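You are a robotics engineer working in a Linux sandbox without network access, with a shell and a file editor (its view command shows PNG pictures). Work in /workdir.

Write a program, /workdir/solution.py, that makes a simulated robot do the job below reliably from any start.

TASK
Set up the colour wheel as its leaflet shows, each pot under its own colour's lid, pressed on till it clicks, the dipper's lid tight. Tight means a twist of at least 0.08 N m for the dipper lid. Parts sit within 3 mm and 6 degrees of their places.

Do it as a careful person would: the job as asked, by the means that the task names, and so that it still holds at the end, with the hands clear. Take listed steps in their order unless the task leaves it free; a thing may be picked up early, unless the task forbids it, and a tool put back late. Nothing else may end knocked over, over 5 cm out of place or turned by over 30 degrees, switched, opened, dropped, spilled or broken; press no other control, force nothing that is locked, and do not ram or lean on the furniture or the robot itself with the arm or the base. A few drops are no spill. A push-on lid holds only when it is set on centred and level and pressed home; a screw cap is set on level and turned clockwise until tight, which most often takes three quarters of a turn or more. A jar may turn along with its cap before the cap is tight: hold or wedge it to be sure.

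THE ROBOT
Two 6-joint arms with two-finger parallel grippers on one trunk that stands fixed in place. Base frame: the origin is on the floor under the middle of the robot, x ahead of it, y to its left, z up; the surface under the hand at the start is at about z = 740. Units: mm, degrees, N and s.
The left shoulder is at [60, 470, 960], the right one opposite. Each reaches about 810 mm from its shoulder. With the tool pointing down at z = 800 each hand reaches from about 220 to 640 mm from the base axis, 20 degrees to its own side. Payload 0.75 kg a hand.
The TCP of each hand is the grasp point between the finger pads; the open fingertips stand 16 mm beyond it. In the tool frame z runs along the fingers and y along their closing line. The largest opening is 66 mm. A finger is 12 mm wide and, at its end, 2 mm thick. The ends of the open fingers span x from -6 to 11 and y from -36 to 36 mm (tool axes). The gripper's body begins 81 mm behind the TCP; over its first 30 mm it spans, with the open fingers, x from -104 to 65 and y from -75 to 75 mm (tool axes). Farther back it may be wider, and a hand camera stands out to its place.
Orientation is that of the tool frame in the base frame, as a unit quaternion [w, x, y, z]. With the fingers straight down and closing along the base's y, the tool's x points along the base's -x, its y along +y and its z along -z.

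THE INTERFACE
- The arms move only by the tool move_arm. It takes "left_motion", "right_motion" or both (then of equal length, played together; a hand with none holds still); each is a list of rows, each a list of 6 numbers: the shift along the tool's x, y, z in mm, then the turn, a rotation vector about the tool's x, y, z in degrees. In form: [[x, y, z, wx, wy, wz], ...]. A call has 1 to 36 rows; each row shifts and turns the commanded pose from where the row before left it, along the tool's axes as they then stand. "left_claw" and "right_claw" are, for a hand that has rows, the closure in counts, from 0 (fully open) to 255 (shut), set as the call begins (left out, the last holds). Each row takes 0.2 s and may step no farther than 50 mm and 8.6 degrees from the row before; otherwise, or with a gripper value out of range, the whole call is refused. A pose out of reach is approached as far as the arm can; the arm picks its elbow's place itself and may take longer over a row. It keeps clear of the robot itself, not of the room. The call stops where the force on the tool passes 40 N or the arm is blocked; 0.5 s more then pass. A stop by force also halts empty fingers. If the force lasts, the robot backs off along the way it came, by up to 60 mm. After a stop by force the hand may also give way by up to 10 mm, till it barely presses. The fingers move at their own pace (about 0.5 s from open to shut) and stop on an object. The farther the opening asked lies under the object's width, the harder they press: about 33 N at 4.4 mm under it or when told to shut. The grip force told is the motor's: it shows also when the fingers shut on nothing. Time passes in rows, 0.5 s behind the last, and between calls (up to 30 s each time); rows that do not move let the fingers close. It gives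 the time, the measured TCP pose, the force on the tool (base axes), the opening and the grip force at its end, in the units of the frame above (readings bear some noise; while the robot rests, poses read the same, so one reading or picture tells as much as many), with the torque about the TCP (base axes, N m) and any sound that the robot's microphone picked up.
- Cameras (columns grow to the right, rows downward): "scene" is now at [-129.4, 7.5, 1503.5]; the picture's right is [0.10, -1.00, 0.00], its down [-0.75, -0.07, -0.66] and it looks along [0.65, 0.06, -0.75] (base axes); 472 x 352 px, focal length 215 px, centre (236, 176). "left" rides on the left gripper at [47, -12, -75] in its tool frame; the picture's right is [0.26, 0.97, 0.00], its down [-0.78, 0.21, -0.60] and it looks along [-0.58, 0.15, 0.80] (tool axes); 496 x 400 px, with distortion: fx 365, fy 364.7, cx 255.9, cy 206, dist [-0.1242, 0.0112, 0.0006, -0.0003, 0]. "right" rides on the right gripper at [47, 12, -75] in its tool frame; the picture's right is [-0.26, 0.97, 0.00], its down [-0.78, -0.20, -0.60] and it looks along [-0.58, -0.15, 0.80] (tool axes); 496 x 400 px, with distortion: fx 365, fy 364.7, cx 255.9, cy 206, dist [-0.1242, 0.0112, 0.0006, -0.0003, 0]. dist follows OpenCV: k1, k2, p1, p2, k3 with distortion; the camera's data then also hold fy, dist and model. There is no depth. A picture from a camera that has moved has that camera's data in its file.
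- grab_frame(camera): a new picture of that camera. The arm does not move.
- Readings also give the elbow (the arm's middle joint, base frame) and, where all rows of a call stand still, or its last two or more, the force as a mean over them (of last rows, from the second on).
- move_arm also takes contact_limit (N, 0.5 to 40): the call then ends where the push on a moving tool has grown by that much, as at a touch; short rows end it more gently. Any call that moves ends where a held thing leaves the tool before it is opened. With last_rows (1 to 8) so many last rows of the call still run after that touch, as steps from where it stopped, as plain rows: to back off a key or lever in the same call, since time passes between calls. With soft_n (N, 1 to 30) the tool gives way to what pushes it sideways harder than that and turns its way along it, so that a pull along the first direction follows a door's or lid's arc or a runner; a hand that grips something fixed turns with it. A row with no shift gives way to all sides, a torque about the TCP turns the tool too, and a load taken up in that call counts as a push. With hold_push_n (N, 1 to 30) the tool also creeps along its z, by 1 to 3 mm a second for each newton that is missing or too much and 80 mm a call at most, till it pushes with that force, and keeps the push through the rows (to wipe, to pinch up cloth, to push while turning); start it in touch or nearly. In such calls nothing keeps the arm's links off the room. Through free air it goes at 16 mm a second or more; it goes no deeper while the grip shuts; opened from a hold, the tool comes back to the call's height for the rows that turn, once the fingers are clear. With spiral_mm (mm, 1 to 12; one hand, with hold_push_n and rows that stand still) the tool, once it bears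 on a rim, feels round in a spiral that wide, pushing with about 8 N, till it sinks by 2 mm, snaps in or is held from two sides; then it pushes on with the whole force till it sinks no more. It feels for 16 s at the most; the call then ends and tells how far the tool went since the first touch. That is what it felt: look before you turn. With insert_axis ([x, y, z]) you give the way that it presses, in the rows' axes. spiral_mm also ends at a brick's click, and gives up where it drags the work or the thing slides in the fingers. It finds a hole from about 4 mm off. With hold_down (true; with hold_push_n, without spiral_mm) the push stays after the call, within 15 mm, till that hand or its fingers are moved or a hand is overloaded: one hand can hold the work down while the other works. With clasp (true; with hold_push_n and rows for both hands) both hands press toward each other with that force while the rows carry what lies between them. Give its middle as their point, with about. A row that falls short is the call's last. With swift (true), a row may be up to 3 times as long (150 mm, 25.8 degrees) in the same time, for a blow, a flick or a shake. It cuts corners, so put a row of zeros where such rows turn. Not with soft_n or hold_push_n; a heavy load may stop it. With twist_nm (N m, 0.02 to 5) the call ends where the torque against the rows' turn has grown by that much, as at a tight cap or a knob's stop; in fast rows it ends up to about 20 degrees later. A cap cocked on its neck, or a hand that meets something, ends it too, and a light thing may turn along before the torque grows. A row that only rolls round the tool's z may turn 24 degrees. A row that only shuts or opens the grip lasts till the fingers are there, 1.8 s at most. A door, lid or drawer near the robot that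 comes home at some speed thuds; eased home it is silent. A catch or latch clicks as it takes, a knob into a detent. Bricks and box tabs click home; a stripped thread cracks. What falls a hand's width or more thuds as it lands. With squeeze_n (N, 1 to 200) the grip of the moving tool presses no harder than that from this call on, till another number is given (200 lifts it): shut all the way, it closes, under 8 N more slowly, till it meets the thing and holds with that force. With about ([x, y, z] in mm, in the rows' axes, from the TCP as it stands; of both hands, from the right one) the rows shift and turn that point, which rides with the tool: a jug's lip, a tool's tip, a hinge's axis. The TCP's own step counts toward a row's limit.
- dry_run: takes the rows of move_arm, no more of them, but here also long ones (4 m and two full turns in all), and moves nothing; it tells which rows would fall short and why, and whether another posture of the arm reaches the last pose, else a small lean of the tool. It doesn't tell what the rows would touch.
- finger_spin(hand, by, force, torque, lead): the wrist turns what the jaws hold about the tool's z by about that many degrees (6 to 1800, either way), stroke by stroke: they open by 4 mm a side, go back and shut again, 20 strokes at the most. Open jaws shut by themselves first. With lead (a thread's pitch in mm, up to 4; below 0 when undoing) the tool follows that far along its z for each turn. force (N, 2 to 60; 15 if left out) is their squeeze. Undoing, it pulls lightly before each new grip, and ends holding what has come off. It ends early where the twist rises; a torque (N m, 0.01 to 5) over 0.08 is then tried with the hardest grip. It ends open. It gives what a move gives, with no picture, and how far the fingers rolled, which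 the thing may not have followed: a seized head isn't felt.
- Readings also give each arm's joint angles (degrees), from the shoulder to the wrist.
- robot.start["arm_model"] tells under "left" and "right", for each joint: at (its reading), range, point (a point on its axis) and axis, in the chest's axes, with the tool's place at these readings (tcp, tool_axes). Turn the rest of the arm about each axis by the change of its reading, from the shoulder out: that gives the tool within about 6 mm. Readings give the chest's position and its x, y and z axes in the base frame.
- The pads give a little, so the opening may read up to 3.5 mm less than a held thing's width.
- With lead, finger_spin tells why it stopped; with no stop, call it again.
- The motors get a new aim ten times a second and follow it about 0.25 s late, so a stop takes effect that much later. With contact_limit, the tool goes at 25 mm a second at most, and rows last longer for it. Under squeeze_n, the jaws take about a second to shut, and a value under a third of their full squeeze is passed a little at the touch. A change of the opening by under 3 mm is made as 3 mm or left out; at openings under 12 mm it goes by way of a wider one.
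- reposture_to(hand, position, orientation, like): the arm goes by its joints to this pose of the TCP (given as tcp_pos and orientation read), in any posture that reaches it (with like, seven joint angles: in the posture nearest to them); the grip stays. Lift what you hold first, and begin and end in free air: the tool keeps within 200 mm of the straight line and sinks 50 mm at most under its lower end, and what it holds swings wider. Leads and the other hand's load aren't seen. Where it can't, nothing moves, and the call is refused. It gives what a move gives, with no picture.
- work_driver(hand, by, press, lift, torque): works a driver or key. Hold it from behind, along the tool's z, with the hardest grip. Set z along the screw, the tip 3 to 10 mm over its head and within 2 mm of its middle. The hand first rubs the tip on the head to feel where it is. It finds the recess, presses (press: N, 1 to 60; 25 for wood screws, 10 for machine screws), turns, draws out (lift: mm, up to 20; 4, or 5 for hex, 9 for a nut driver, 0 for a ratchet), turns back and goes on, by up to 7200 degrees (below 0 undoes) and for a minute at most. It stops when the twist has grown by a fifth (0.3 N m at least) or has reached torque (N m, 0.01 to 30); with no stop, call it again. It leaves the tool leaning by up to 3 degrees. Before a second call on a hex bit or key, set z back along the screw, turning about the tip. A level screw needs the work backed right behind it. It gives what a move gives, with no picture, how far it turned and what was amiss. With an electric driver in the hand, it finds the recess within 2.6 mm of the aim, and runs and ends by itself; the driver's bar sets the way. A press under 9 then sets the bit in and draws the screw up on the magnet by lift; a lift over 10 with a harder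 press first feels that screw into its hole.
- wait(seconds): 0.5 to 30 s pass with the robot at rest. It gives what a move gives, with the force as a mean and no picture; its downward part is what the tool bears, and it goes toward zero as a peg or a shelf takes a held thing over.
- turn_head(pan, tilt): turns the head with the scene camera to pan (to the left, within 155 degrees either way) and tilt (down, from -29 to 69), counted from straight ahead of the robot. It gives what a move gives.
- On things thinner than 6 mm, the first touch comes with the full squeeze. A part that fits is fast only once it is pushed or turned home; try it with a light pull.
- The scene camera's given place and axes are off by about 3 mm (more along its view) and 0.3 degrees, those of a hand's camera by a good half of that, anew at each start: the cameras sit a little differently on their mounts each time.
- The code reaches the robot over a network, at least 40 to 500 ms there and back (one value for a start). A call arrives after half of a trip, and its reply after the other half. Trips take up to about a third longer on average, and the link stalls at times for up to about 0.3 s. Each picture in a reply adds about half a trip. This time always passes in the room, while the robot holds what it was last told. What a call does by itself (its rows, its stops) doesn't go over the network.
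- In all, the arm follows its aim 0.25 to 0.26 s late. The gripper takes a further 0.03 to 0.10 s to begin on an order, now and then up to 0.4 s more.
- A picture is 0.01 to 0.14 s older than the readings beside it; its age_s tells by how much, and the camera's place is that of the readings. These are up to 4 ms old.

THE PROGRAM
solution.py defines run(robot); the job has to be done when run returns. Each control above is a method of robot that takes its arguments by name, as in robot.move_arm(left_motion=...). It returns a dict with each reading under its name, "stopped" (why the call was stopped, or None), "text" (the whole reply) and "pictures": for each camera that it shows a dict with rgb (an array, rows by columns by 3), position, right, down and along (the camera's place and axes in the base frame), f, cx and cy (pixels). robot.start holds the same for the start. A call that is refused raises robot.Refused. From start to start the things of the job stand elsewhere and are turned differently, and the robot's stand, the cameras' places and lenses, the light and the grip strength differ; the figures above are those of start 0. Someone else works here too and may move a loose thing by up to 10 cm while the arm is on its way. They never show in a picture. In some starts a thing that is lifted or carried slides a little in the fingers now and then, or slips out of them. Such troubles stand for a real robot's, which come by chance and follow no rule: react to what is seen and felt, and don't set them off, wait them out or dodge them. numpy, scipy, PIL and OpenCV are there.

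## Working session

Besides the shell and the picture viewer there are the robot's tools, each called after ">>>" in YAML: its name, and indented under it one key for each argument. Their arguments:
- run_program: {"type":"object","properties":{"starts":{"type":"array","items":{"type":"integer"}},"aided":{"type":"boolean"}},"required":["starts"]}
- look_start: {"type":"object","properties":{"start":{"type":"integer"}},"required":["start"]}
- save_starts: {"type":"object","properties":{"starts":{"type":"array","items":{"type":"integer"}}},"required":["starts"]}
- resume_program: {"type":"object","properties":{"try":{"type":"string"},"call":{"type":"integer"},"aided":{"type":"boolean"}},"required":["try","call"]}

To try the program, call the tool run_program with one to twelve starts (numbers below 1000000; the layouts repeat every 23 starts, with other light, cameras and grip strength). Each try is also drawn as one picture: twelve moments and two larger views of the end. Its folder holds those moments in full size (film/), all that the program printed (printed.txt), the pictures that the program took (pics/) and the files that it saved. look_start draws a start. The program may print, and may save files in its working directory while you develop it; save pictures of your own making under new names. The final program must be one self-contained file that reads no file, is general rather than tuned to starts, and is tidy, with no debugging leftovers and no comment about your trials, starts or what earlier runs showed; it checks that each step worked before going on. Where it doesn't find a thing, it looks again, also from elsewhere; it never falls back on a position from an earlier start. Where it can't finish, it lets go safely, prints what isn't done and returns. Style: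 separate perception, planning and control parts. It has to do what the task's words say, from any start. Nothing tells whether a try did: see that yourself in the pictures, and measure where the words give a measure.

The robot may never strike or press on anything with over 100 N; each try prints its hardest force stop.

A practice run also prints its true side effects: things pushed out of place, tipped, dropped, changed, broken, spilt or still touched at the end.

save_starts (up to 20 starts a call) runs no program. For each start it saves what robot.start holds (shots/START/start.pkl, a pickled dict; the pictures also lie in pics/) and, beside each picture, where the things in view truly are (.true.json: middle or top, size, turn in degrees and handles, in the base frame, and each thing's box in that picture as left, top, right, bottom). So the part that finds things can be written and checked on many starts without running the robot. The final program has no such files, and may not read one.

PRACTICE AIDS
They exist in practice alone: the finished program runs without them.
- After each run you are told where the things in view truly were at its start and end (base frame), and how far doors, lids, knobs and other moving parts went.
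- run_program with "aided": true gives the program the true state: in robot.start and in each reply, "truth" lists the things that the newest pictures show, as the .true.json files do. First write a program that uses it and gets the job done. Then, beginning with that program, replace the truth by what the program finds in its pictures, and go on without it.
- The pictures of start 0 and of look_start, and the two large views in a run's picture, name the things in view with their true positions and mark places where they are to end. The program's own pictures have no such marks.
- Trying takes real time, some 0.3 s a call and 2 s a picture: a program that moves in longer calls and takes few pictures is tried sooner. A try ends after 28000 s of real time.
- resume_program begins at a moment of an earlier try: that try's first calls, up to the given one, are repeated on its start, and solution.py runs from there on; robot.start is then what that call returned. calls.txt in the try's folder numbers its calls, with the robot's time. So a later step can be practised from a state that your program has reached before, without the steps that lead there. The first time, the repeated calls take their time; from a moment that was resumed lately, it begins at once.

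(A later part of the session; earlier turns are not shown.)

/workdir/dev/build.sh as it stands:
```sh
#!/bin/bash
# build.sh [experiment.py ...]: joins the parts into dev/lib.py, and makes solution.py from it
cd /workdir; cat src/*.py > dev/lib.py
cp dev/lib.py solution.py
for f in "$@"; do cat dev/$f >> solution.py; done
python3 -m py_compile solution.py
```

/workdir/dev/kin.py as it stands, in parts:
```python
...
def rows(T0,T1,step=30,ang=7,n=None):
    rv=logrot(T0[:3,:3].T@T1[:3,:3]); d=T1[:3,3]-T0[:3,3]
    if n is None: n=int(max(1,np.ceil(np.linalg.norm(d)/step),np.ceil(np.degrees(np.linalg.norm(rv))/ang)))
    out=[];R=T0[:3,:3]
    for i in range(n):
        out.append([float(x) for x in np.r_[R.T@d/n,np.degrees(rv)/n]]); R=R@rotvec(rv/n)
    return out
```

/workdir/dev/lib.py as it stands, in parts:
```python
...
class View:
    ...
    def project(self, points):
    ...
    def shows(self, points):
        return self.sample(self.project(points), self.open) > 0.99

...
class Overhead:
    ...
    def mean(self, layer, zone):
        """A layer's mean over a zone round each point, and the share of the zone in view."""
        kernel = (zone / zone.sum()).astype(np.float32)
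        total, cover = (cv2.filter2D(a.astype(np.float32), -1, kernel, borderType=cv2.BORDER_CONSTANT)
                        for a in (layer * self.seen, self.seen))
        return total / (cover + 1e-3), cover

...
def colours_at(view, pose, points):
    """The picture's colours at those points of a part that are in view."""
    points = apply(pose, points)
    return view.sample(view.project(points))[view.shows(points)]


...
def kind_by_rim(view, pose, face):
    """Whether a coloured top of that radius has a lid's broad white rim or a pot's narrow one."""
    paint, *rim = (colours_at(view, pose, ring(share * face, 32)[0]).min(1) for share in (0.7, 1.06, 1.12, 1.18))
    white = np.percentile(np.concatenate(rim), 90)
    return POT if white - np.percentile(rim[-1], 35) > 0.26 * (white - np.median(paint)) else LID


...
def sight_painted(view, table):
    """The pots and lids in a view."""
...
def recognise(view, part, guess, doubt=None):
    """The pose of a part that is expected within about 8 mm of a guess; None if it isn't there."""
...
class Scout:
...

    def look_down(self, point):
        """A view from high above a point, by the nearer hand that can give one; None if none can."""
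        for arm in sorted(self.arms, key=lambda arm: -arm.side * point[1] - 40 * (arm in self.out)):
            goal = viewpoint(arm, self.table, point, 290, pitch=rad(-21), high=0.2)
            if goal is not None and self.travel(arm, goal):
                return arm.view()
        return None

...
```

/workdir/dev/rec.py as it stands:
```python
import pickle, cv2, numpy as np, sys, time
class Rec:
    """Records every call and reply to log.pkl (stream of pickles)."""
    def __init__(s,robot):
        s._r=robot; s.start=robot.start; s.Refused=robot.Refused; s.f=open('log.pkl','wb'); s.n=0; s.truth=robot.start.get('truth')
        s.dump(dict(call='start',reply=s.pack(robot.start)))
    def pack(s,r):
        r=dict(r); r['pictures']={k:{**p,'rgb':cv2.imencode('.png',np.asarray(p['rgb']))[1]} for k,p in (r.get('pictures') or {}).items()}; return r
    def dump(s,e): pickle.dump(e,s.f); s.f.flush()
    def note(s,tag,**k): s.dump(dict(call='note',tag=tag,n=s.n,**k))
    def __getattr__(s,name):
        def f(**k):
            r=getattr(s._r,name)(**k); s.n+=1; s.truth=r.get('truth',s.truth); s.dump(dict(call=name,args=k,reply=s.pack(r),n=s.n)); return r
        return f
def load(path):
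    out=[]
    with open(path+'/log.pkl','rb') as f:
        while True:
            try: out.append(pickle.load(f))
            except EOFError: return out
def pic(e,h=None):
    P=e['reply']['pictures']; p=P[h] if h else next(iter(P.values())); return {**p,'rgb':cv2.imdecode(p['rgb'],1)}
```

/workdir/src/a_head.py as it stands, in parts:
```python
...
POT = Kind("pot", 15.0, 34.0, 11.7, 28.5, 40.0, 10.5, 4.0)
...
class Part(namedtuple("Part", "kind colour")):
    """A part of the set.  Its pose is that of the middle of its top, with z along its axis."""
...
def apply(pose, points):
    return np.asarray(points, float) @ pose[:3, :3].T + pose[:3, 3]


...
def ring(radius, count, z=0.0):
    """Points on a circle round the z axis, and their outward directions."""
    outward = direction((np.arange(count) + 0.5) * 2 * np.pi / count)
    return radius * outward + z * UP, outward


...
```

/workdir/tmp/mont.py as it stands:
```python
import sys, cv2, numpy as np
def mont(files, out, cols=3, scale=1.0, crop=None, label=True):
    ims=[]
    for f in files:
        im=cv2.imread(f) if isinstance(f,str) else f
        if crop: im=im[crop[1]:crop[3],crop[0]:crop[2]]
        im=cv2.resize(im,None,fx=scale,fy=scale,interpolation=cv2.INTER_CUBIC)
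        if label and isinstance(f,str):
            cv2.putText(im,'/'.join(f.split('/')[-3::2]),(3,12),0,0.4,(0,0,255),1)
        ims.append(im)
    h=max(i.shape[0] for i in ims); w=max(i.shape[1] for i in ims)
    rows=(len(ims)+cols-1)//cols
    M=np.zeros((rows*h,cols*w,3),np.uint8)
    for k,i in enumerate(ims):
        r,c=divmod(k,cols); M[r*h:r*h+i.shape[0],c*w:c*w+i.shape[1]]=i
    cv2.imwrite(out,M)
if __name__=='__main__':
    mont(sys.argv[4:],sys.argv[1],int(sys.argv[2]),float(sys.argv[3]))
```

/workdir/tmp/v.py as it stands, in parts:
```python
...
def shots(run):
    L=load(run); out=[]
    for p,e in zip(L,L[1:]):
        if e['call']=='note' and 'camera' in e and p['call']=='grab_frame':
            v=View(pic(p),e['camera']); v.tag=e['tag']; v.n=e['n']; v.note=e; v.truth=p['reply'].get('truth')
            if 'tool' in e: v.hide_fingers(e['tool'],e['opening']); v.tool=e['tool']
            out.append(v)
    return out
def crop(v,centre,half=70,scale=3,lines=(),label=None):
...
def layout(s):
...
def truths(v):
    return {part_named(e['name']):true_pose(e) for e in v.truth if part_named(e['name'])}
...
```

>>> run_program:
  starts: [1,2,3,5,6,10]
  aided: true

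```text
start 1: the program ran to its end; ended at 237 s after 178 calls; force stops 0; side effects: none; picture: runs/017_start1/film.png
truly, at the start (base frame, mm): colour wheel disc middle [510.0, 10.0, 760.0], turned -90.0 degrees; yellow paint pot middle [380.0, 12.0, 757.0], turned -96.0 degrees; orange paint pot middle [651.0, 188.0, 769.0], turned -71.0 degrees; red paint pot middle [448.0, 196.0, 769.0], turned 104.0 degrees; pink paint pot middle [569.0, 226.0, 769.0], turned -90.0 degrees; purple paint pot middle [354.0, 272.0, 757.0], turned 89.0 degrees; blue paint pot middle [440.0, 277.0, 769.0], turned -152.0 degrees; teal paint pot middle [506.0, 218.0, 769.0], turned 82.0 degrees; green paint pot middle [444.0, 347.0, 769.0], turned 143.0 degrees; water dipper middle [623.0, 329.0, 777.0], turned 30.0 degrees; yellow pot lid middle [504.0, -269.0, 757.0], turned 128.0 degrees; orange pot lid middle [374.0, -303.0, 745.0], turned 36.0 degrees; red pot lid middle [654.0, -165.0, 757.0], turned 63.0 degrees; pink pot lid middle [472.0, -154.0, 757.0], turned 1.0 degrees; purple pot lid middle [560.0, -129.0, 757.0], turned 7.0 degrees; blue pot lid middle [433.0, -206.0, 757.0], turned -90.0 degrees
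truly, at the end (base frame, mm): colour wheel disc middle [510.0, 10.0, 760.0], turned -90.0 degrees; yellow paint pot middle [380.0, 12.0, 757.0], turned -96.0 degrees; orange paint pot middle [651.0, 188.0, 769.0], turned -71.0 degrees; red paint pot middle [448.0, 196.0, 769.0], turned 104.0 degrees; pink paint pot middle [569.0, 226.0, 769.0], turned -90.0 degrees; purple paint pot middle [354.0, 272.0, 757.0], turned 89.0 degrees; blue paint pot middle [440.0, 277.0, 769.0], turned -152.0 degrees; teal paint pot middle [506.0, 218.0, 769.0], turned 82.0 degrees; green paint pot middle [444.0, 347.0, 769.0], turned 143.0 degrees; water dipper middle [623.0, 329.0, 777.0], turned 30.0 degrees; yellow pot lid middle [504.0, -269.0, 757.0], turned 128.0 degrees; orange pot lid middle [374.0, -303.0, 745.0], turned 36.0 degrees; red pot lid middle [654.0, -165.0, 757.0], turned 63.0 degrees; pink pot lid middle [472.0, -154.0, 757.0], turned 1.0 degrees; purple pot lid middle [560.0, -129.0, 757.0], turned 7.0 degrees; blue pot lid middle [433.0, -206.0, 757.0], turned -90.0 degrees
Stopped: the yellow pot could not be found.
Not done: dipper, dipper lid, pink pot, red pot, orange pot, yellow pot, green pot, teal pot, blue pot, purple pot, green lid, teal lid, blue lid, purple lid, pink lid, red lid, orange lid, yellow lid
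calls 178 cpu 36

start 2: the program ran to its end; ended at 1080 s after 707 calls; force stops 0; side effects: none; picture: runs/017_start2/film.png
truly, at the start (base frame, mm): colour wheel disc middle [510.0, 60.0, 760.0], turned -90.0 degrees; yellow paint pot middle [501.0, 276.0, 769.0], turned -90.0 degrees; orange paint pot middle [587.0, 211.0, 769.0], turned 103.0 degrees; red paint pot middle [446.0, 207.0, 769.0], turned -98.0 degrees; pink paint pot middle [657.0, 160.0, 769.0], turned -76.0 degrees; purple paint pot middle [348.0, 334.0, 757.0], turned -104.0 degrees; blue paint pot middle [342.0, 278.0, 757.0], turned 42.0 degrees; teal paint pot middle [378.0, 219.0, 757.0], turned -46.0 degrees; green paint pot middle [427.0, 317.0, 769.0], turned 145.0 degrees; water dipper middle [533.0, 412.0, 777.0], turned 28.0 degrees; yellow pot lid middle [495.0, -223.0, 757.0], turned -155.0 degrees; orange pot lid middle [401.0, -283.0, 757.0], turned -45.0 degrees; red pot lid middle [569.0, -156.0, 757.0], turned -90.0 degrees; pink pot lid middle [322.0, -42.0, 745.0], turned 99.0 degrees; purple pot lid middle [647.0, -109.0, 757.0], turned 147.0 degrees; blue pot lid middle [364.0, -132.0, 745.0], turned -36.0 degrees
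truly, at the end (base frame, mm): colour wheel disc middle [511.0, 61.0, 760.0], turned -92.0 degrees; yellow paint pot middle [580.0, 59.0, 774.0], turned -131.0 degrees; orange paint pot middle [558.0, 12.0, 774.0], turned 122.0 degrees; red paint pot middle [510.0, -7.0, 774.0], turned -89.0 degrees; water dipper middle [511.0, 61.0, 782.0], turned -34.0 degrees; yellow pot lid middle [580.0, 59.0, 790.0], turned -87.0 degrees; orange pot lid middle [558.0, 12.0, 790.0], turned 64.0 degrees; red pot lid middle [510.0, -7.0, 790.0], turned -103.0 degrees; pink pot lid middle [462.0, 14.0, 790.0], turned 118.0 degrees; purple pot lid middle [444.0, 63.0, 790.0], turned 177.0 degrees; blue pot lid middle [464.0, 110.0, 790.0], turned 5.0 degrees; teal pot lid middle [513.0, 128.0, 790.0], turned -41.0 degrees; green pot lid middle [560.0, 108.0, 790.0], turned -52.0 degrees; dipper lid middle [511.0, 61.0, 805.0], turned -142.0 degrees
calls 707 cpu 32

start 3: the program ran to its end; ended at 387 s after 299 calls; force stops 0; side effects: none; picture: runs/017_start3/film.png
truly, at the start (base frame, mm): colour wheel disc middle [510.0, -40.0, 760.0], turned -90.0 degrees; yellow paint pot middle [415.0, 315.0, 769.0], turned 128.0 degrees; orange paint pot middle [551.0, 138.0, 769.0], turned 114.0 degrees; red paint pot middle [370.0, 237.0, 757.0], turned -160.0 degrees; pink paint pot middle [629.0, 108.0, 769.0], turned 173.0 degrees; purple paint pot middle [351.0, 164.0, 757.0], turned 152.0 degrees; blue paint pot middle [484.0, 247.0, 769.0], turned 85.0 degrees; teal paint pot middle [473.0, 114.0, 769.0], turned 145.0 degrees; green paint pot middle [407.0, 93.0, 769.0], turned -66.0 degrees; water dipper middle [636.0, 190.0, 777.0], turned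 73.0 degrees; yellow pot lid middle [399.0, -341.0, 757.0], turned 136.0 degrees; orange pot lid middle [509.0, -367.0, 757.0], turned 70.0 degrees; red pot lid middle [659.0, -186.0, 757.0], turned 177.0 degrees; pink pot lid middle [433.0, -190.0, 757.0], turned -90.0 degrees; purple pot lid middle [665.0, -135.0, 757.0], turned 23.0 degrees; blue pot lid middle [296.0, -191.0, 745.0], turned 151.0 degrees
truly, at the end (base frame, mm): colour wheel disc middle [510.0, -40.0, 760.0], turned -90.0 degrees; yellow paint pot middle [415.0, 315.0, 769.0], turned 128.0 degrees; orange paint pot middle [551.0, 138.0, 769.0], turned 114.0 degrees; red paint pot middle [370.0, 237.0, 757.0], turned -160.0 degrees; pink paint pot middle [629.0, 108.0, 769.0], turned 173.0 degrees; purple paint pot middle [351.0, 164.0, 757.0], turned 152.0 degrees; blue paint pot middle [484.0, 247.0, 769.0], turned 85.0 degrees; teal paint pot middle [473.0, 114.0, 769.0], turned 145.0 degrees; green paint pot middle [407.0, 93.0, 769.0], turned -66.0 degrees; water dipper middle [511.0, -39.0, 782.0], turned 30.0 degrees; yellow pot lid middle [399.0, -341.0, 757.0], turned 136.0 degrees; orange pot lid middle [509.0, -367.0, 757.0], turned 70.0 degrees; red pot lid middle [659.0, -186.0, 757.0], turned 177.0 degrees; pink pot lid middle [433.0, -190.0, 757.0], turned -90.0 degrees; purple pot lid middle [665.0, -135.0, 757.0], turned 23.0 degrees; blue pot lid middle [296.0, -191.0, 745.0], turned 151.0 degrees
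Stopped: the dipper lid would not go into its place.
Not done: dipper lid, pink pot, red pot, orange pot, yellow pot, green pot, teal pot, blue pot, purple pot, green lid, teal lid, blue lid, purple lid, pink lid, red lid, orange lid, yellow lid
calls 299 cpu 23

start 5: the program ran to its end; ended at 226 s after 178 calls; force stops 0; side effects: none; picture: runs/017_start5/film.png
truly, at the start (base frame, mm): colour wheel disc middle [510.0, 10.0, 760.0], turned -90.0 degrees; yellow paint pot middle [347.0, 256.0, 757.0], turned 26.0 degrees; orange paint pot middle [617.0, 220.0, 769.0], turned -144.0 degrees; red paint pot middle [353.0, 315.0, 757.0], turned -146.0 degrees; pink paint pot middle [664.0, 131.0, 769.0], turned -143.0 degrees; purple paint pot middle [443.0, 271.0, 769.0], turned -157.0 degrees; blue paint pot middle [419.0, 344.0, 769.0], turned 31.0 degrees; teal paint pot middle [447.0, 159.0, 769.0], turned -163.0 degrees; green paint pot middle [482.0, 372.0, 769.0], turned -104.0 degrees; water dipper middle [521.0, 306.0, 777.0], turned -79.0 degrees; yellow pot lid middle [429.0, -306.0, 757.0], turned -165.0 degrees; orange pot lid middle [497.0, -340.0, 757.0], turned 32.0 degrees; red pot lid middle [581.0, -147.0, 757.0], turned -178.0 degrees; pink pot lid middle [446.0, -183.0, 757.0], turned 31.0 degrees; purple pot lid middle [647.0, -191.0, 757.0], turned -172.0 degrees; blue pot lid middle [339.0, -177.0, 745.0], turned -149.0 degrees
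truly, at the end (base frame, mm): colour wheel disc middle [510.0, 10.0, 760.0], turned -90.0 degrees; yellow paint pot middle [347.0, 256.0, 757.0], turned 26.0 degrees; orange paint pot middle [617.0, 220.0, 769.0], turned -144.0 degrees; red paint pot middle [353.0, 315.0, 757.0], turned -146.0 degrees; pink paint pot middle [664.0, 131.0, 769.0], turned -143.0 degrees; purple paint pot middle [443.0, 271.0, 769.0], turned -157.0 degrees; blue paint pot middle [419.0, 344.0, 769.0], turned 31.0 degrees; teal paint pot middle [447.0, 159.0, 769.0], turned -163.0 degrees; green paint pot middle [482.0, 372.0, 769.0], turned -104.0 degrees; water dipper middle [521.0, 306.0, 777.0], turned -79.0 degrees; yellow pot lid middle [429.0, -306.0, 757.0], turned -165.0 degrees; orange pot lid middle [497.0, -340.0, 757.0], turned 32.0 degrees; red pot lid middle [581.0, -147.0, 757.0], turned -178.0 degrees; pink pot lid middle [446.0, -183.0, 757.0], turned 31.0 degrees; purple pot lid middle [647.0, -191.0, 757.0], turned -172.0 degrees; blue pot lid middle [339.0, -177.0, 745.0], turned -149.0 degrees
Stopped: the yellow pot could not be found.
Not done: dipper, dipper lid, pink pot, red pot, orange pot, yellow pot, green pot, teal pot, blue pot, purple pot, green lid, teal lid, blue lid, purple lid, pink lid, red lid, orange lid, yellow lid
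calls 178 cpu 33

start 6: the program ran to its end; ended at 1215 s after 747 calls; force stops 0; side effects: none; picture: runs/017_start6/film.png
truly, at the start (base frame, mm): colour wheel disc middle [510.0, -140.0, 760.0], turned -90.0 degrees; yellow paint pot middle [492.0, 171.0, 769.0], turned 1.0 degrees; orange paint pot middle [655.0, -197.0, 769.0], turned 30.0 degrees; red paint pot middle [490.0, 28.0, 769.0], turned 175.0 degrees; pink paint pot middle [666.0, -128.0, 769.0], turned -123.0 degrees; purple paint pot middle [371.0, 69.0, 757.0], turned 179.0 degrees; blue paint pot middle [397.0, 224.0, 769.0], turned 97.0 degrees; teal paint pot middle [469.0, 223.0, 769.0], turned 125.0 degrees; green paint pot middle [361.0, 162.0, 757.0], turned -167.0 degrees; water dipper middle [572.0, 234.0, 777.0], turned 92.0 degrees; yellow pot lid middle [299.0, -397.0, 745.0], turned -94.0 degrees; orange pot lid middle [431.0, -482.0, 757.0], turned 75.0 degrees; red pot lid middle [594.0, -363.0, 757.0], turned 113.0 degrees; pink pot lid middle [460.0, -282.0, 757.0], turned -34.0 degrees; purple pot lid middle [655.0, -261.0, 757.0], turned -136.0 degrees; blue pot lid middle [338.0, -247.0, 745.0], turned -158.0 degrees
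truly, at the end (base frame, mm): colour wheel disc middle [512.0, -139.0, 760.0], turned -90.0 degrees; yellow paint pot middle [580.0, -139.0, 774.0], turned -50.0 degrees; orange paint pot middle [560.0, -187.0, 774.0], turned 60.0 degrees; red paint pot middle [511.0, -207.0, 774.0], turned 146.0 degrees; pink paint pot middle [464.0, -187.0, 774.0], turned -34.0 degrees; purple paint pot middle [444.0, -139.0, 774.0], turned 149.0 degrees; blue paint pot middle [464.0, -91.0, 774.0], turned 161.0 degrees; teal paint pot middle [512.0, -71.0, 774.0], turned -164.0 degrees; green paint pot middle [560.0, -91.0, 774.0], turned 154.0 degrees; water dipper middle [512.0, -139.0, 782.0], turned 28.0 degrees; red pot lid middle [511.0, -207.0, 790.0], turned 126.0 degrees; pink pot lid middle [464.0, -187.0, 790.0], turned -17.0 degrees; purple pot lid middle [444.0, -139.0, 790.0], turned -114.0 degrees; blue pot lid middle [464.0, -91.0, 790.0], turned -143.0 degrees; teal pot lid middle [512.0, -71.0, 790.0], turned -70.0 degrees; green pot lid middle [560.0, -91.0, 790.0], turned 27.0 degrees
calls 747 cpu 32

start 10: the program ran to its end; ended at 1310 s after 811 calls; force stops 0; side effects: none; picture: runs/017_start10/film.png
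truly, at the start (base frame, mm): colour wheel disc middle [510.0, -90.0, 760.0], turned -90.0 degrees; yellow paint pot middle [487.0, 179.0, 769.0], turned -108.0 degrees; orange paint pot middle [565.0, 104.0, 769.0], turned -30.0 degrees; red paint pot middle [492.0, 282.0, 769.0], turned 132.0 degrees; pink paint pot middle [623.0, 69.0, 769.0], turned 74.0 degrees; purple paint pot middle [420.0, 96.0, 769.0], turned -167.0 degrees; blue paint pot middle [367.0, 213.0, 757.0], turned 99.0 degrees; teal paint pot middle [352.0, -202.0, 757.0], turned -14.0 degrees; green paint pot middle [428.0, 271.0, 769.0], turned -38.0 degrees; water dipper middle [633.0, 136.0, 777.0], turned 100.0 degrees; yellow pot lid middle [423.0, -462.0, 757.0], turned -152.0 degrees; orange pot lid middle [289.0, -320.0, 745.0], turned -141.0 degrees; red pot lid middle [667.0, -201.0, 757.0], turned -30.0 degrees; pink pot lid middle [351.0, -305.0, 745.0], turned 5.0 degrees; purple pot lid middle [623.0, -314.0, 757.0], turned -159.0 degrees; blue pot lid middle [449.0, -288.0, 757.0], turned -19.0 degrees
truly, at the end (base frame, mm): colour wheel disc middle [511.0, -89.0, 760.0], turned -90.0 degrees; yellow paint pot middle [579.0, -89.0, 774.0], turned -180.0 degrees; orange paint pot middle [560.0, -137.0, 774.0], turned -126.0 degrees; red paint pot middle [511.0, -156.0, 774.0], turned 102.0 degrees; pink paint pot middle [463.0, -136.0, 774.0], turned 4.0 degrees; purple paint pot middle [443.0, -88.0, 774.0], turned -158.0 degrees; blue paint pot middle [464.0, -40.0, 774.0], turned 37.0 degrees; teal paint pot middle [512.0, -20.0, 774.0], turned -53.0 degrees; green paint pot middle [560.0, -41.0, 774.0], turned -108.0 degrees; water dipper middle [511.0, -88.0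, 782.0], turned 31.0 degrees; yellow pot lid middle [579.0, -89.0, 790.0], turned -173.0 degrees; orange pot lid middle [560.0, -137.0, 790.0], turned 128.0 degrees; red pot lid middle [511.0, -156.0, 790.0], turned -27.0 degrees; pink pot lid middle [463.0, -136.0, 790.0], turned 2.0 degrees; purple pot lid middle [443.0, -88.0, 790.0], turned -131.0 degrees; blue pot lid middle [464.0, -40.0, 790.0], turned -11.0 degrees
calls 811 cpu 34
```

View /workdir/runs/017_start2/film.png

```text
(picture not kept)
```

```bash
cd /workdir; cut -c1-170 runs/017_start1/trace.txt | head -20; echo; sed -n '/install dipper lid/,$p' runs/017_start3/trace.txt | cut -c1-190 | head -50
```

```text
   6  > calibrate_both 
  48   wheel True [-1.  -5.1 -0.2] -0.2
  48   < find_wheel L = [506.7   6.6 768.8]<0.1@-64
  48  < calibrate_both = None
  48  > survey 

 107  > install dipper lid
 107   > carry dipper lid
 111    < recognise dipper lid [ 619.5 -329.5  764.2]<0.9@-170 = [ 620.2 -329.   764.2]<0.9@-170
 111    < locate dipper lid = None
 111    plan dipper lid [ 620.2 -329.   764.2]<0.9@-170 Move(0.2 R lean 16 goal None)
 114    < recognise dipper lid [ 620.2 -329.   764.2]<0.9@-170 = [ 618.9 -329.   764.3]<0.9@-170
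 117    < settle R [ 618.3 -329.1  774.8]<163.1@10 [ 3.2  0.  16.5] = [ 0.7 -1.   0.6]
 118    < pick R dipper lid [-0.4 -0.1 10.5]<164.0@10 = True
 118    > seat R
 121     < recognise dipper lid [517.  -38.1 857. ]<0.8@120 [3.  3.  3.  0.1 0.1 0. ] = [518.  -37.2 856.5]<0.5@121
 121     < hover R [510.8 -40.7 824.4]<164.4@40 = 
 121     wheel True [0.3 0.9 1. ] -0.3
 121     < recognise dipper [511.1 -39.8 807.1]<0.1@129 [3.  3.  0.5 0.  0.  0. ] = None ([510.0, -39.0, 782.0], 0, 30.0)
 121     < check_seat R = True
 124     < settle R [510.2 -40.7 832.7]<164.5@40 [ 4.9  0.1 22.4] = [-0.1  0.2 -0. ]
 125     < lower R [510.2 -40.7 825.9]<164.5@40 6.80 = 1.98
 127     < let_go R dipper lid = None
 127    < seat = True
 127   < carry = R
 128   wheel True [-0.4 -0.4 -1.8] 0.1
 128   < recognise dipper lid [510.8 -40.1 814.2]<0.1@53 [3.  3.  3.  0.1 0.1 0. ] = None
 128   < inspect R dipper lid = False
 128   > carry dipper lid
 130    < recognise dipper lid [475.9 -90.  781.1]<0.5@14 = [475.9 -90.  781.1]<0.5@14
 130    < locate dipper lid = None
 130    plan dipper lid [475.9 -90.  781.1]<0.5@14 Move(0.2 R lean 16 goal None)
 133    < recognise dipper lid [475.9 -90.  781.1]<0.5@14 = [475.8 -90.6 781.1]<0.5@13
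 136    < settle R [475.5 -90.9 791.6]<164.4@41 [ 3.2  0.  16.5] = [-0.1  0.4  1. ]
 137    < pick R dipper lid [-0.3 -0.3 10.5]<164.0@40 = True
 137    > seat R
 140     < recognise dipper lid [514.6 -37.7 854.6]<0.4@64 [3.  3.  3.  0.1 0.1 0. ] = [516.6 -36.  853.2]<3.2@19
 140     < hover R [512.1 -39.  824. ]<163.6@40 = 
 140     wheel True [-0.2  0.   0.6] -0.3
 140     < recognise dipper [510.6 -40.1 805.9]<0.2@100 [3.  3.  0.5 0.  0.  0. ] = None ([510.0, -40.0, 782.0], 0, 30.0)
 140     < check_seat R = True
 146     < settle R [509.3 -40.9 832.7]<161.0@36 [ 6.5  0.3 23.3] = [-0.  -0.2  0.2]
 147     < lower R [509.3 -40.9 825.9]<161.0@36 6.80 = 3.08
 156     < wiggle R [509.3 -40.9 825.9]<161.0@36 = 3.23
 158     < let_go R dipper lid = None
 158    < seat = True
 158   < carry = R
 159   wheel True [ 0.1  0.2 -0.8] 0.3
 159   < recognise dipper lid [510.6 -39.9 814. ]<0.1@3 [3.  3.  3.  0.1 0.1 0. ] = [514.4 -37.7 814. ]<2.6@-39
 159   < inspect R dipper lid = False
 159   > carry dipper lid
 161    < recognise dipper lid [514.4 -37.7 814. ]<2.6@-39 = [514.7 -38.1 814.1]<2.6@-40
 161    < locate dipper lid = None
 161    plan dipper lid [514.7 -38.1 814.1]<2.6@-40 Move(0.3 R lean 22 goal None)
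 163    < recognise dipper lid [514.7 -38.1 814.1]<2.6@-40 = [515.3 -37.4 814.1]<2.6@-40
 164    < settle R [514.1 -38.6 824.7]<158.8@36 [ 3.2  0.  16.5] = [-0.7  0.8  0.2]
```

```bash
cd /workdir && cat > tmp/h3.py <<'E'
from v import *
ims=[]
for run in ('runs/017_start1','runs/017_start5'):
    V=shots(run); k=0
    for v in V:
        T=truths(v); p=Part(POT,'yellow')
        if v.tag=='look_down' and p in T and v.shows(apply(T[p],ring(13,12)[0])).mean()>0.9 and k<6:
            k+=1; ims.append(crop(v,T[p][:3,3],40,3,label='%s %d'%(run[-1],v.n)))
mont(ims,'tmp/h3.png',6)
V=shots('runs/017_start3')
ims=[]
for v in V:
    if v.n in (121,128,140,159,163):
        im=v.image[...,::-1].astype(np.uint8).copy(); cv2.putText(im,str(v.n),(3,14),0,0.5,(0,0,255),1); ims.append(im)
mont(ims,'tmp/h4.png',3)
E
python3 tmp/h3.py
```

```text
(no output)
```

View /workdir/tmp/h3.png

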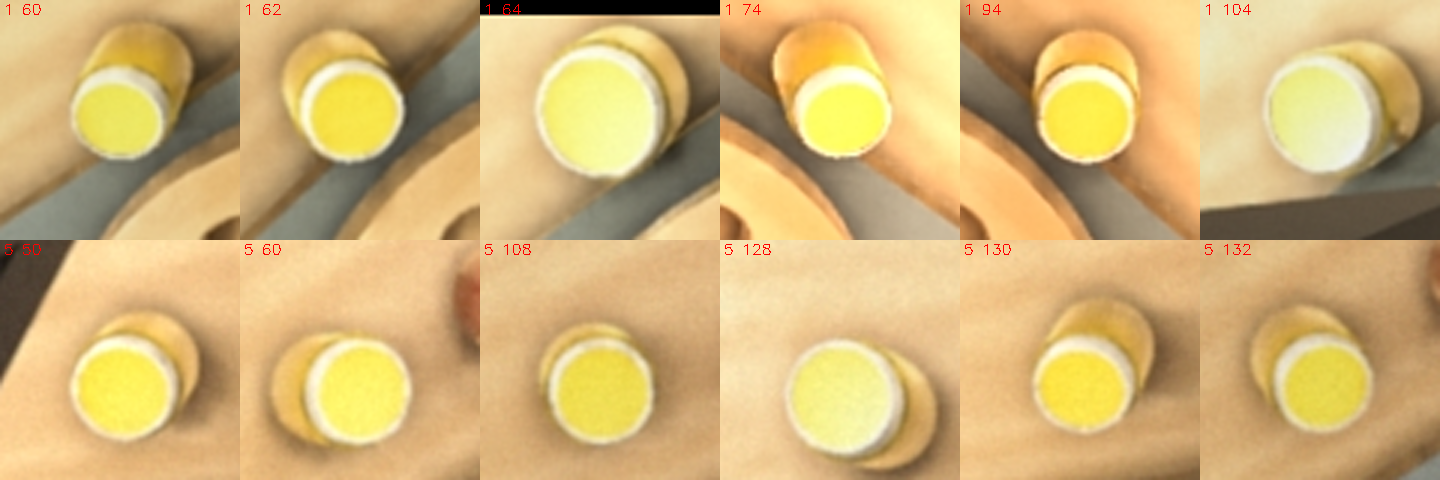

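View /workdir/tmp/h4.png

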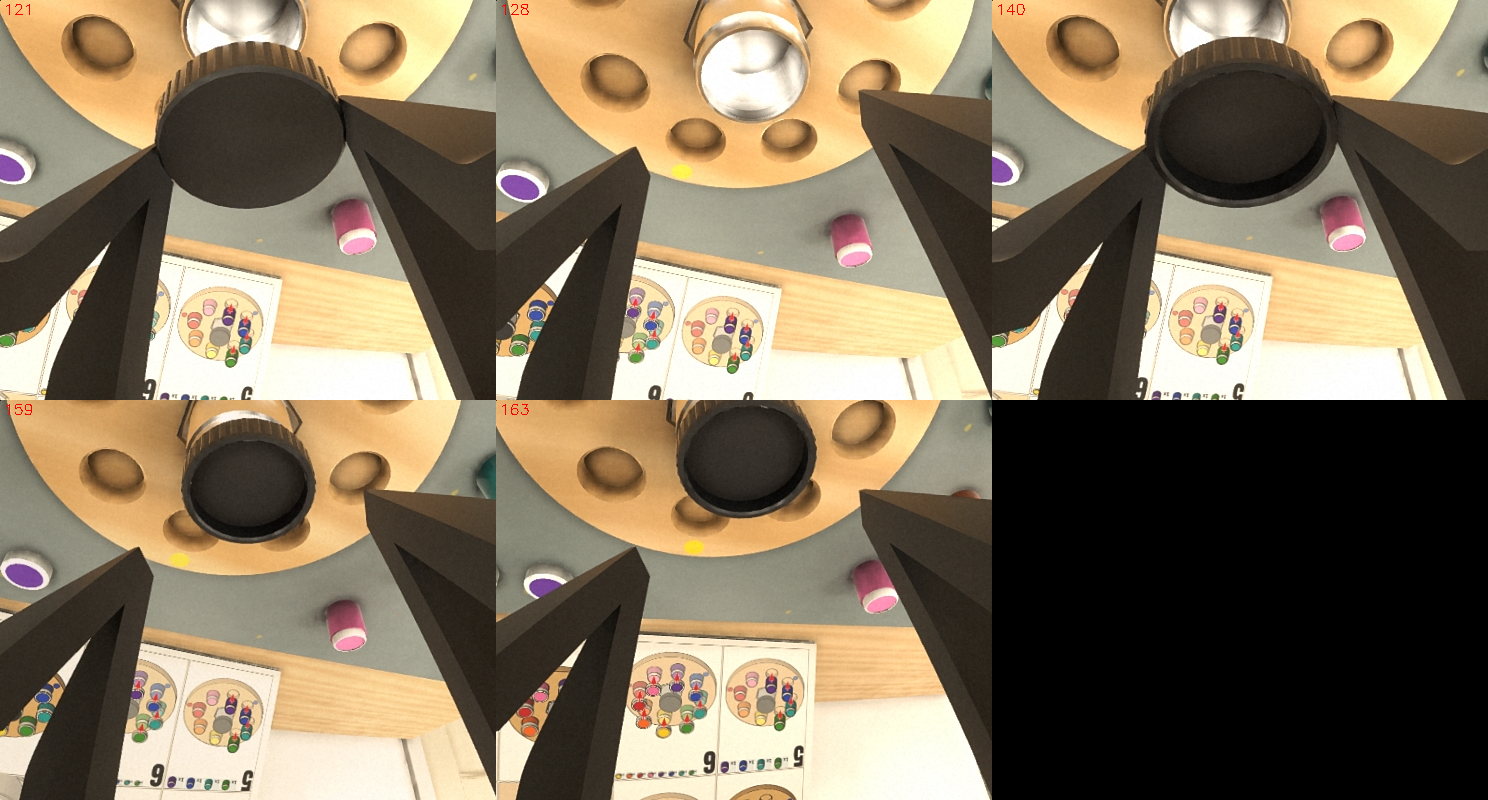

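```bash
cd /workdir && cat > tmp/calls.py <<'E'
from v import *
def calls(run,a,b):
    for e in load(run):
        if e.get('n') and a<=e['n']<=b and e['call']=='move_arm':
            r=e['reply']; h='left' if 'left_motion' in e['args'] else 'right'; rows=np.array(e['args'][h+'_motion'])
            print(e['n'],h[0],'t %.1f'%r['t'],len(rows),'sum',rows.sum(0).round(1),{k:v for k,v in e['args'].items() if 'motion' not in k},'pos',r[h+'_tcp_pos'],'F',r[h+'_force'],'M',r[h+'_moment'],'w',r[h+'_gripper_width'],r[h+'_gripper_force'],r['stopped'] or '',r.get('heard') or '')
if __name__=='__main__': calls('runs/'+sys.argv[1],int(sys.argv[2]),int(sys.argv[3]))
E
python3 tmp/calls.py 017_start3 117 128
cat > tmp/h5.py <<'E'
from v import *
import lib
for run in ('runs/017_start1','runs/017_start5'):
    V=shots(run); k=0
    t=layout(int(run[-1])); t.wheel[:2,3]+=[-3,-3]; t.mat[:2,3]+=[-3,-3]
    for v in V:
        T=truths(v); p=Part(POT,'yellow')
        if v.tag=='look_down' and p in T and v.shows(apply(T[p],ring(13,12)[0])).mean()>0.9 and k<6:
            k+=1; pix=v.project(T[p][None,:3,3])[0]
            a=recognise(v,p,T[p])
            paint, *rim = (colours_at(v, a, ring(share * POT.face, 32)[0]).min(1) for share in (0.7, 1.06, 1.12, 1.18,1.25,1.32))
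            print(v.n,[(str(s.part),round(s.quality,2)) for s in sight_painted(v,t) if s.part.colour=='yellow'],kind_by_rim(v,a,POT.face).name,np.median(paint),[np.percentile(r,[10,35,90]).round() for r in rim])
E
python3 tmp/h5.py
```

```text
117 r t 176.1 1 sum [-6.7  8.3 -9.2 -0.3 -1.5 -0.7] {} pos [617.0, -331.5, 773.7] F [-2.8, -0.3, -0.7] M [-0.01, -0.02, -0.04] w 60.8 0.2  
118 r t 177.8 4 sum [0. 0. 0. 0. 0. 0.] {'squeeze_n': 200.0, 'right_claw': 255} pos [617.4, -330.4, 774.1] F [-1.2, -1.0, 0.5] M [0.01, -0.05, -0.02] w 47.5 27.1  
119 r t 179.6 6 sum [-21.3   2.5 -70.8  -0.3   0.1  -0.4] {} pos [615.3, -329.8, 838.6] F [0.4, 0.9, -2.4] M [-0.01, -0.04, -0.05] w 47.5 27.0  
120 r t 183.4 14 sum [ -5.4 307.2   1.1  -8.1   3.  -30. ] {} pos [517.3, -40.3, 866.6] F [2.0, 3.0, 1.0] M [-0.02, 0.03, -0.03] w 47.5 26.7  
122 r t 185.6 6 sum [17.6 -2.  35.2  0.4  0.3  1. ] {} pos [512.6, -42.7, 834.8] F [0.3, 0.6, 1.4] M [-0.02, 0.06, 0.0] w 47.5 26.5  
123 r t 186.5 1 sum [ 0.4  0.9 -0.5  0.2  0.4 -0.3] {} pos [510.5, -45.6, 830.4] F [-6.8, -6.2, -0.1] M [0.06, -0.04, -0.01] w 47.5 27.3  
124 r t 187.4 1 sum [ -7.3   1.8 -11.6  -0.1  -1.6  -0.3] {} pos [510.6, -43.1, 831.9] F [-1.3, -2.7, -2.0] M [0.06, -0.02, -0.01] w 47.5 27.3  
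125 r t 188.4 2 sum [ 2.9 -9.   8.1 -0.6 -0.   1. ] {} pos [512.1, -44.0, 827.2] F [4.7, 5.3, 0.4] M [-0.08, 0.08, -0.01] w 47.5 27.7  
126 r t 190.1 4 sum [0. 0. 0. 0. 0. 0.] {'squeeze_n': 200.0, 'right_claw': 20} pos [511.7, -45.4, 821.0] F [6.8, 6.6, -1.7] M [-0.05, 0.02, -0.05] w 60.5 0.0  
127 r t 192.1 6 sum [  1.    8.1 -46.1  -0.1   0.4  -1.1] {} pos [503.4, -52.5, 865.2] F [6.1, 5.7, -1.7] M [-0.06, 0.02, 0.02] w 60.5 0.0  Traceback (most recent call last):
  File "/workdir/tmp/h5.py", line 11, in <module>
    paint, *rim = (colours_at(v, a, ring(share * POT.face, 32)[0]).min(1) for share in (0.7, 1.06, 1.12, 1.18,1.25,1.32))
    ^^^^^^^^^^^
  File "/workdir/tmp/h5.py", line 11, in <genexpr>
    paint, *rim = (colours_at(v, a, ring(share * POT.face, 32)[0]).min(1) for share in (0.7, 1.06, 1.12, 1.18,1.25,1.32))
                   ~~~~~~~~~~^^^^^^^^^^^^^^^^^^^^^^^^^^^^^^^^^^^^^
  File "/workdir/dev/lib.py", line 711, in colours_at
    points = apply(pose, points)
  File "/workdir/dev/lib.py", line 150, in apply
    return np.asarray(points, float) @ pose[:3, :3].T + pose[:3, 3]
                                       ~~~~^^^^^^^^
TypeError: 'NoneType' object is not subscriptable
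```

```bash
cd /workdir && sed -n '122,130p' runs/017_start3/calls.txt | cut -c1-150; cat > dev/x_r1.py <<'E'

import sys
sys.path.insert(0,'/workdir/dev')
from rec import Rec, load
def run(robot):
    robot=Rec(robot)
    L=[e for e in load('/workdir/runs/017_start3') if e['call']=='move_arm']
    def again(n,rows=None):
        a=dict([e for e in L if e['n']==n][0]['args'])
        if rows is not None: a['right_motion']=a['right_motion'][rows]
        r=robot.move_arm(**a); print(n,r['right_tcp_pos'],r['right_gripper_width'],r.get('heard')); robot.grab_frame(camera='right')
    robot.grab_frame(camera='right')
    again(125); again(126)
    for k in range(3): again(127,slice(k,k+1))
    print([e for e in L if e['n']==127][0]['args'])
E
dev/build.sh x_r1.py
```

```text
122 185.6 s move_arm
123 186.5 s move_arm
124 187.4 s move_arm
125 188.4 s move_arm
126 190.1 s move_arm
127 192.1 s move_arm
128 192.2 s grab_frame
129 194.2 s move_arm
130 194.4 s grab_frame
```

>>> resume_program:
  try: "017_start3"
  call: 124

```text
start 3: the program ran to its end; ended at 194 s after 11 calls; force stops 0; side effects: none; picture: runs/018_start3/film.png
truly, at the start (base frame, mm): colour wheel disc middle [510.0, -40.0, 760.0], turned -90.0 degrees; yellow paint pot middle [415.0, 315.0, 769.0], turned 128.0 degrees; orange paint pot middle [551.0, 138.0, 769.0], turned 114.0 degrees; red paint pot middle [370.0, 237.0, 757.0], turned -160.0 degrees; pink paint pot middle [629.0, 108.0, 769.0], turned 173.0 degrees; purple paint pot middle [351.0, 164.0, 757.0], turned 152.0 degrees; blue paint pot middle [484.0, 247.0, 769.0], turned 85.0 degrees; teal paint pot middle [473.0, 114.0, 769.0], turned 145.0 degrees; green paint pot middle [407.0, 93.0, 769.0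], turned -66.0 degrees; water dipper middle [636.0, 190.0, 777.0], turned 73.0 degrees; yellow pot lid middle [399.0, -341.0, 757.0], turned 136.0 degrees; orange pot lid middle [509.0, -367.0, 757.0], turned 70.0 degrees; red pot lid middle [659.0, -186.0, 757.0], turned 177.0 degrees; pink pot lid middle [433.0, -190.0, 757.0], turned -90.0 degrees; purple pot lid middle [665.0, -135.0, 757.0], turned 23.0 degrees; blue pot lid middle [296.0, -191.0, 745.0], turned 151.0 degrees
truly, at the end (base frame, mm): colour wheel disc middle [510.0, -40.0, 760.0], turned -90.0 degrees; yellow paint pot middle [415.0, 315.0, 769.0], turned 128.0 degrees; orange paint pot middle [551.0, 138.0, 769.0], turned 114.0 degrees; red paint pot middle [370.0, 237.0, 757.0], turned -160.0 degrees; pink paint pot middle [629.0, 108.0, 769.0], turned 173.0 degrees; purple paint pot middle [351.0, 164.0, 757.0], turned 152.0 degrees; blue paint pot middle [484.0, 247.0, 769.0], turned 85.0 degrees; teal paint pot middle [473.0, 114.0, 769.0], turned 145.0 degrees; green paint pot middle [407.0, 93.0, 769.0], turned -66.0 degrees; water dipper middle [510.0, -40.0, 782.0], turned 30.0 degrees; yellow pot lid middle [399.0, -341.0, 757.0], turned 136.0 degrees; orange pot lid middle [509.0, -367.0, 757.0], turned 70.0 degrees; pink pot lid middle [433.0, -190.0, 757.0], turned -90.0 degrees; purple pot lid middle [665.0, -135.0, 757.0], turned 23.0 degrees; blue pot lid middle [296.0, -191.0, 745.0], turned 151.0 degrees; teal pot lid middle [487.0, -229.0, 757.0], turned -90.0 degrees
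125 [511.5, -44.6, 825.3] 47.5 None
126 [512.5, -44.8, 822.8] 60.5 None
127 [509.9, -48.3, 829.0] 60.5 None
127 [508.3, -49.7, 841.9] 60.5 None
127 [505.3, -50.4, 853.0] 60.5 None
{'right_motion': [[2.7052, 1.6471, -8.7186, 0.1813, 0.3372, -0.3749], [-0.203, 4.9966, -12.4228, -0.1235, 0.0209, -0.4431], [-0.7562, 0.2909, -12.4759, -0.009, 0.0013, -0.0185], [-0.3789, 0.4966, -6.8568, -0.0133, 0.0021, -0.0413], [-0.2276, 0.0885, -3.7422, -0.0028, 0.0004, -0.0061], [-0.1206, 0.6232, -1.9264, -0.1665, 0.0051, -0.2393]]}
```

```bash
cd /workdir && cat > tmp/h6.py <<'E'
from v import *
L=[e for e in load('runs/018_start3') if e['call']=='grab_frame']
mont([pic(e)['rgb'][...,::-1].copy() for e in L],'tmp/h6.png',3,0.9,crop=(0,0,496,300))
E
python3 tmp/h6.py
```

```text
(no output)
```

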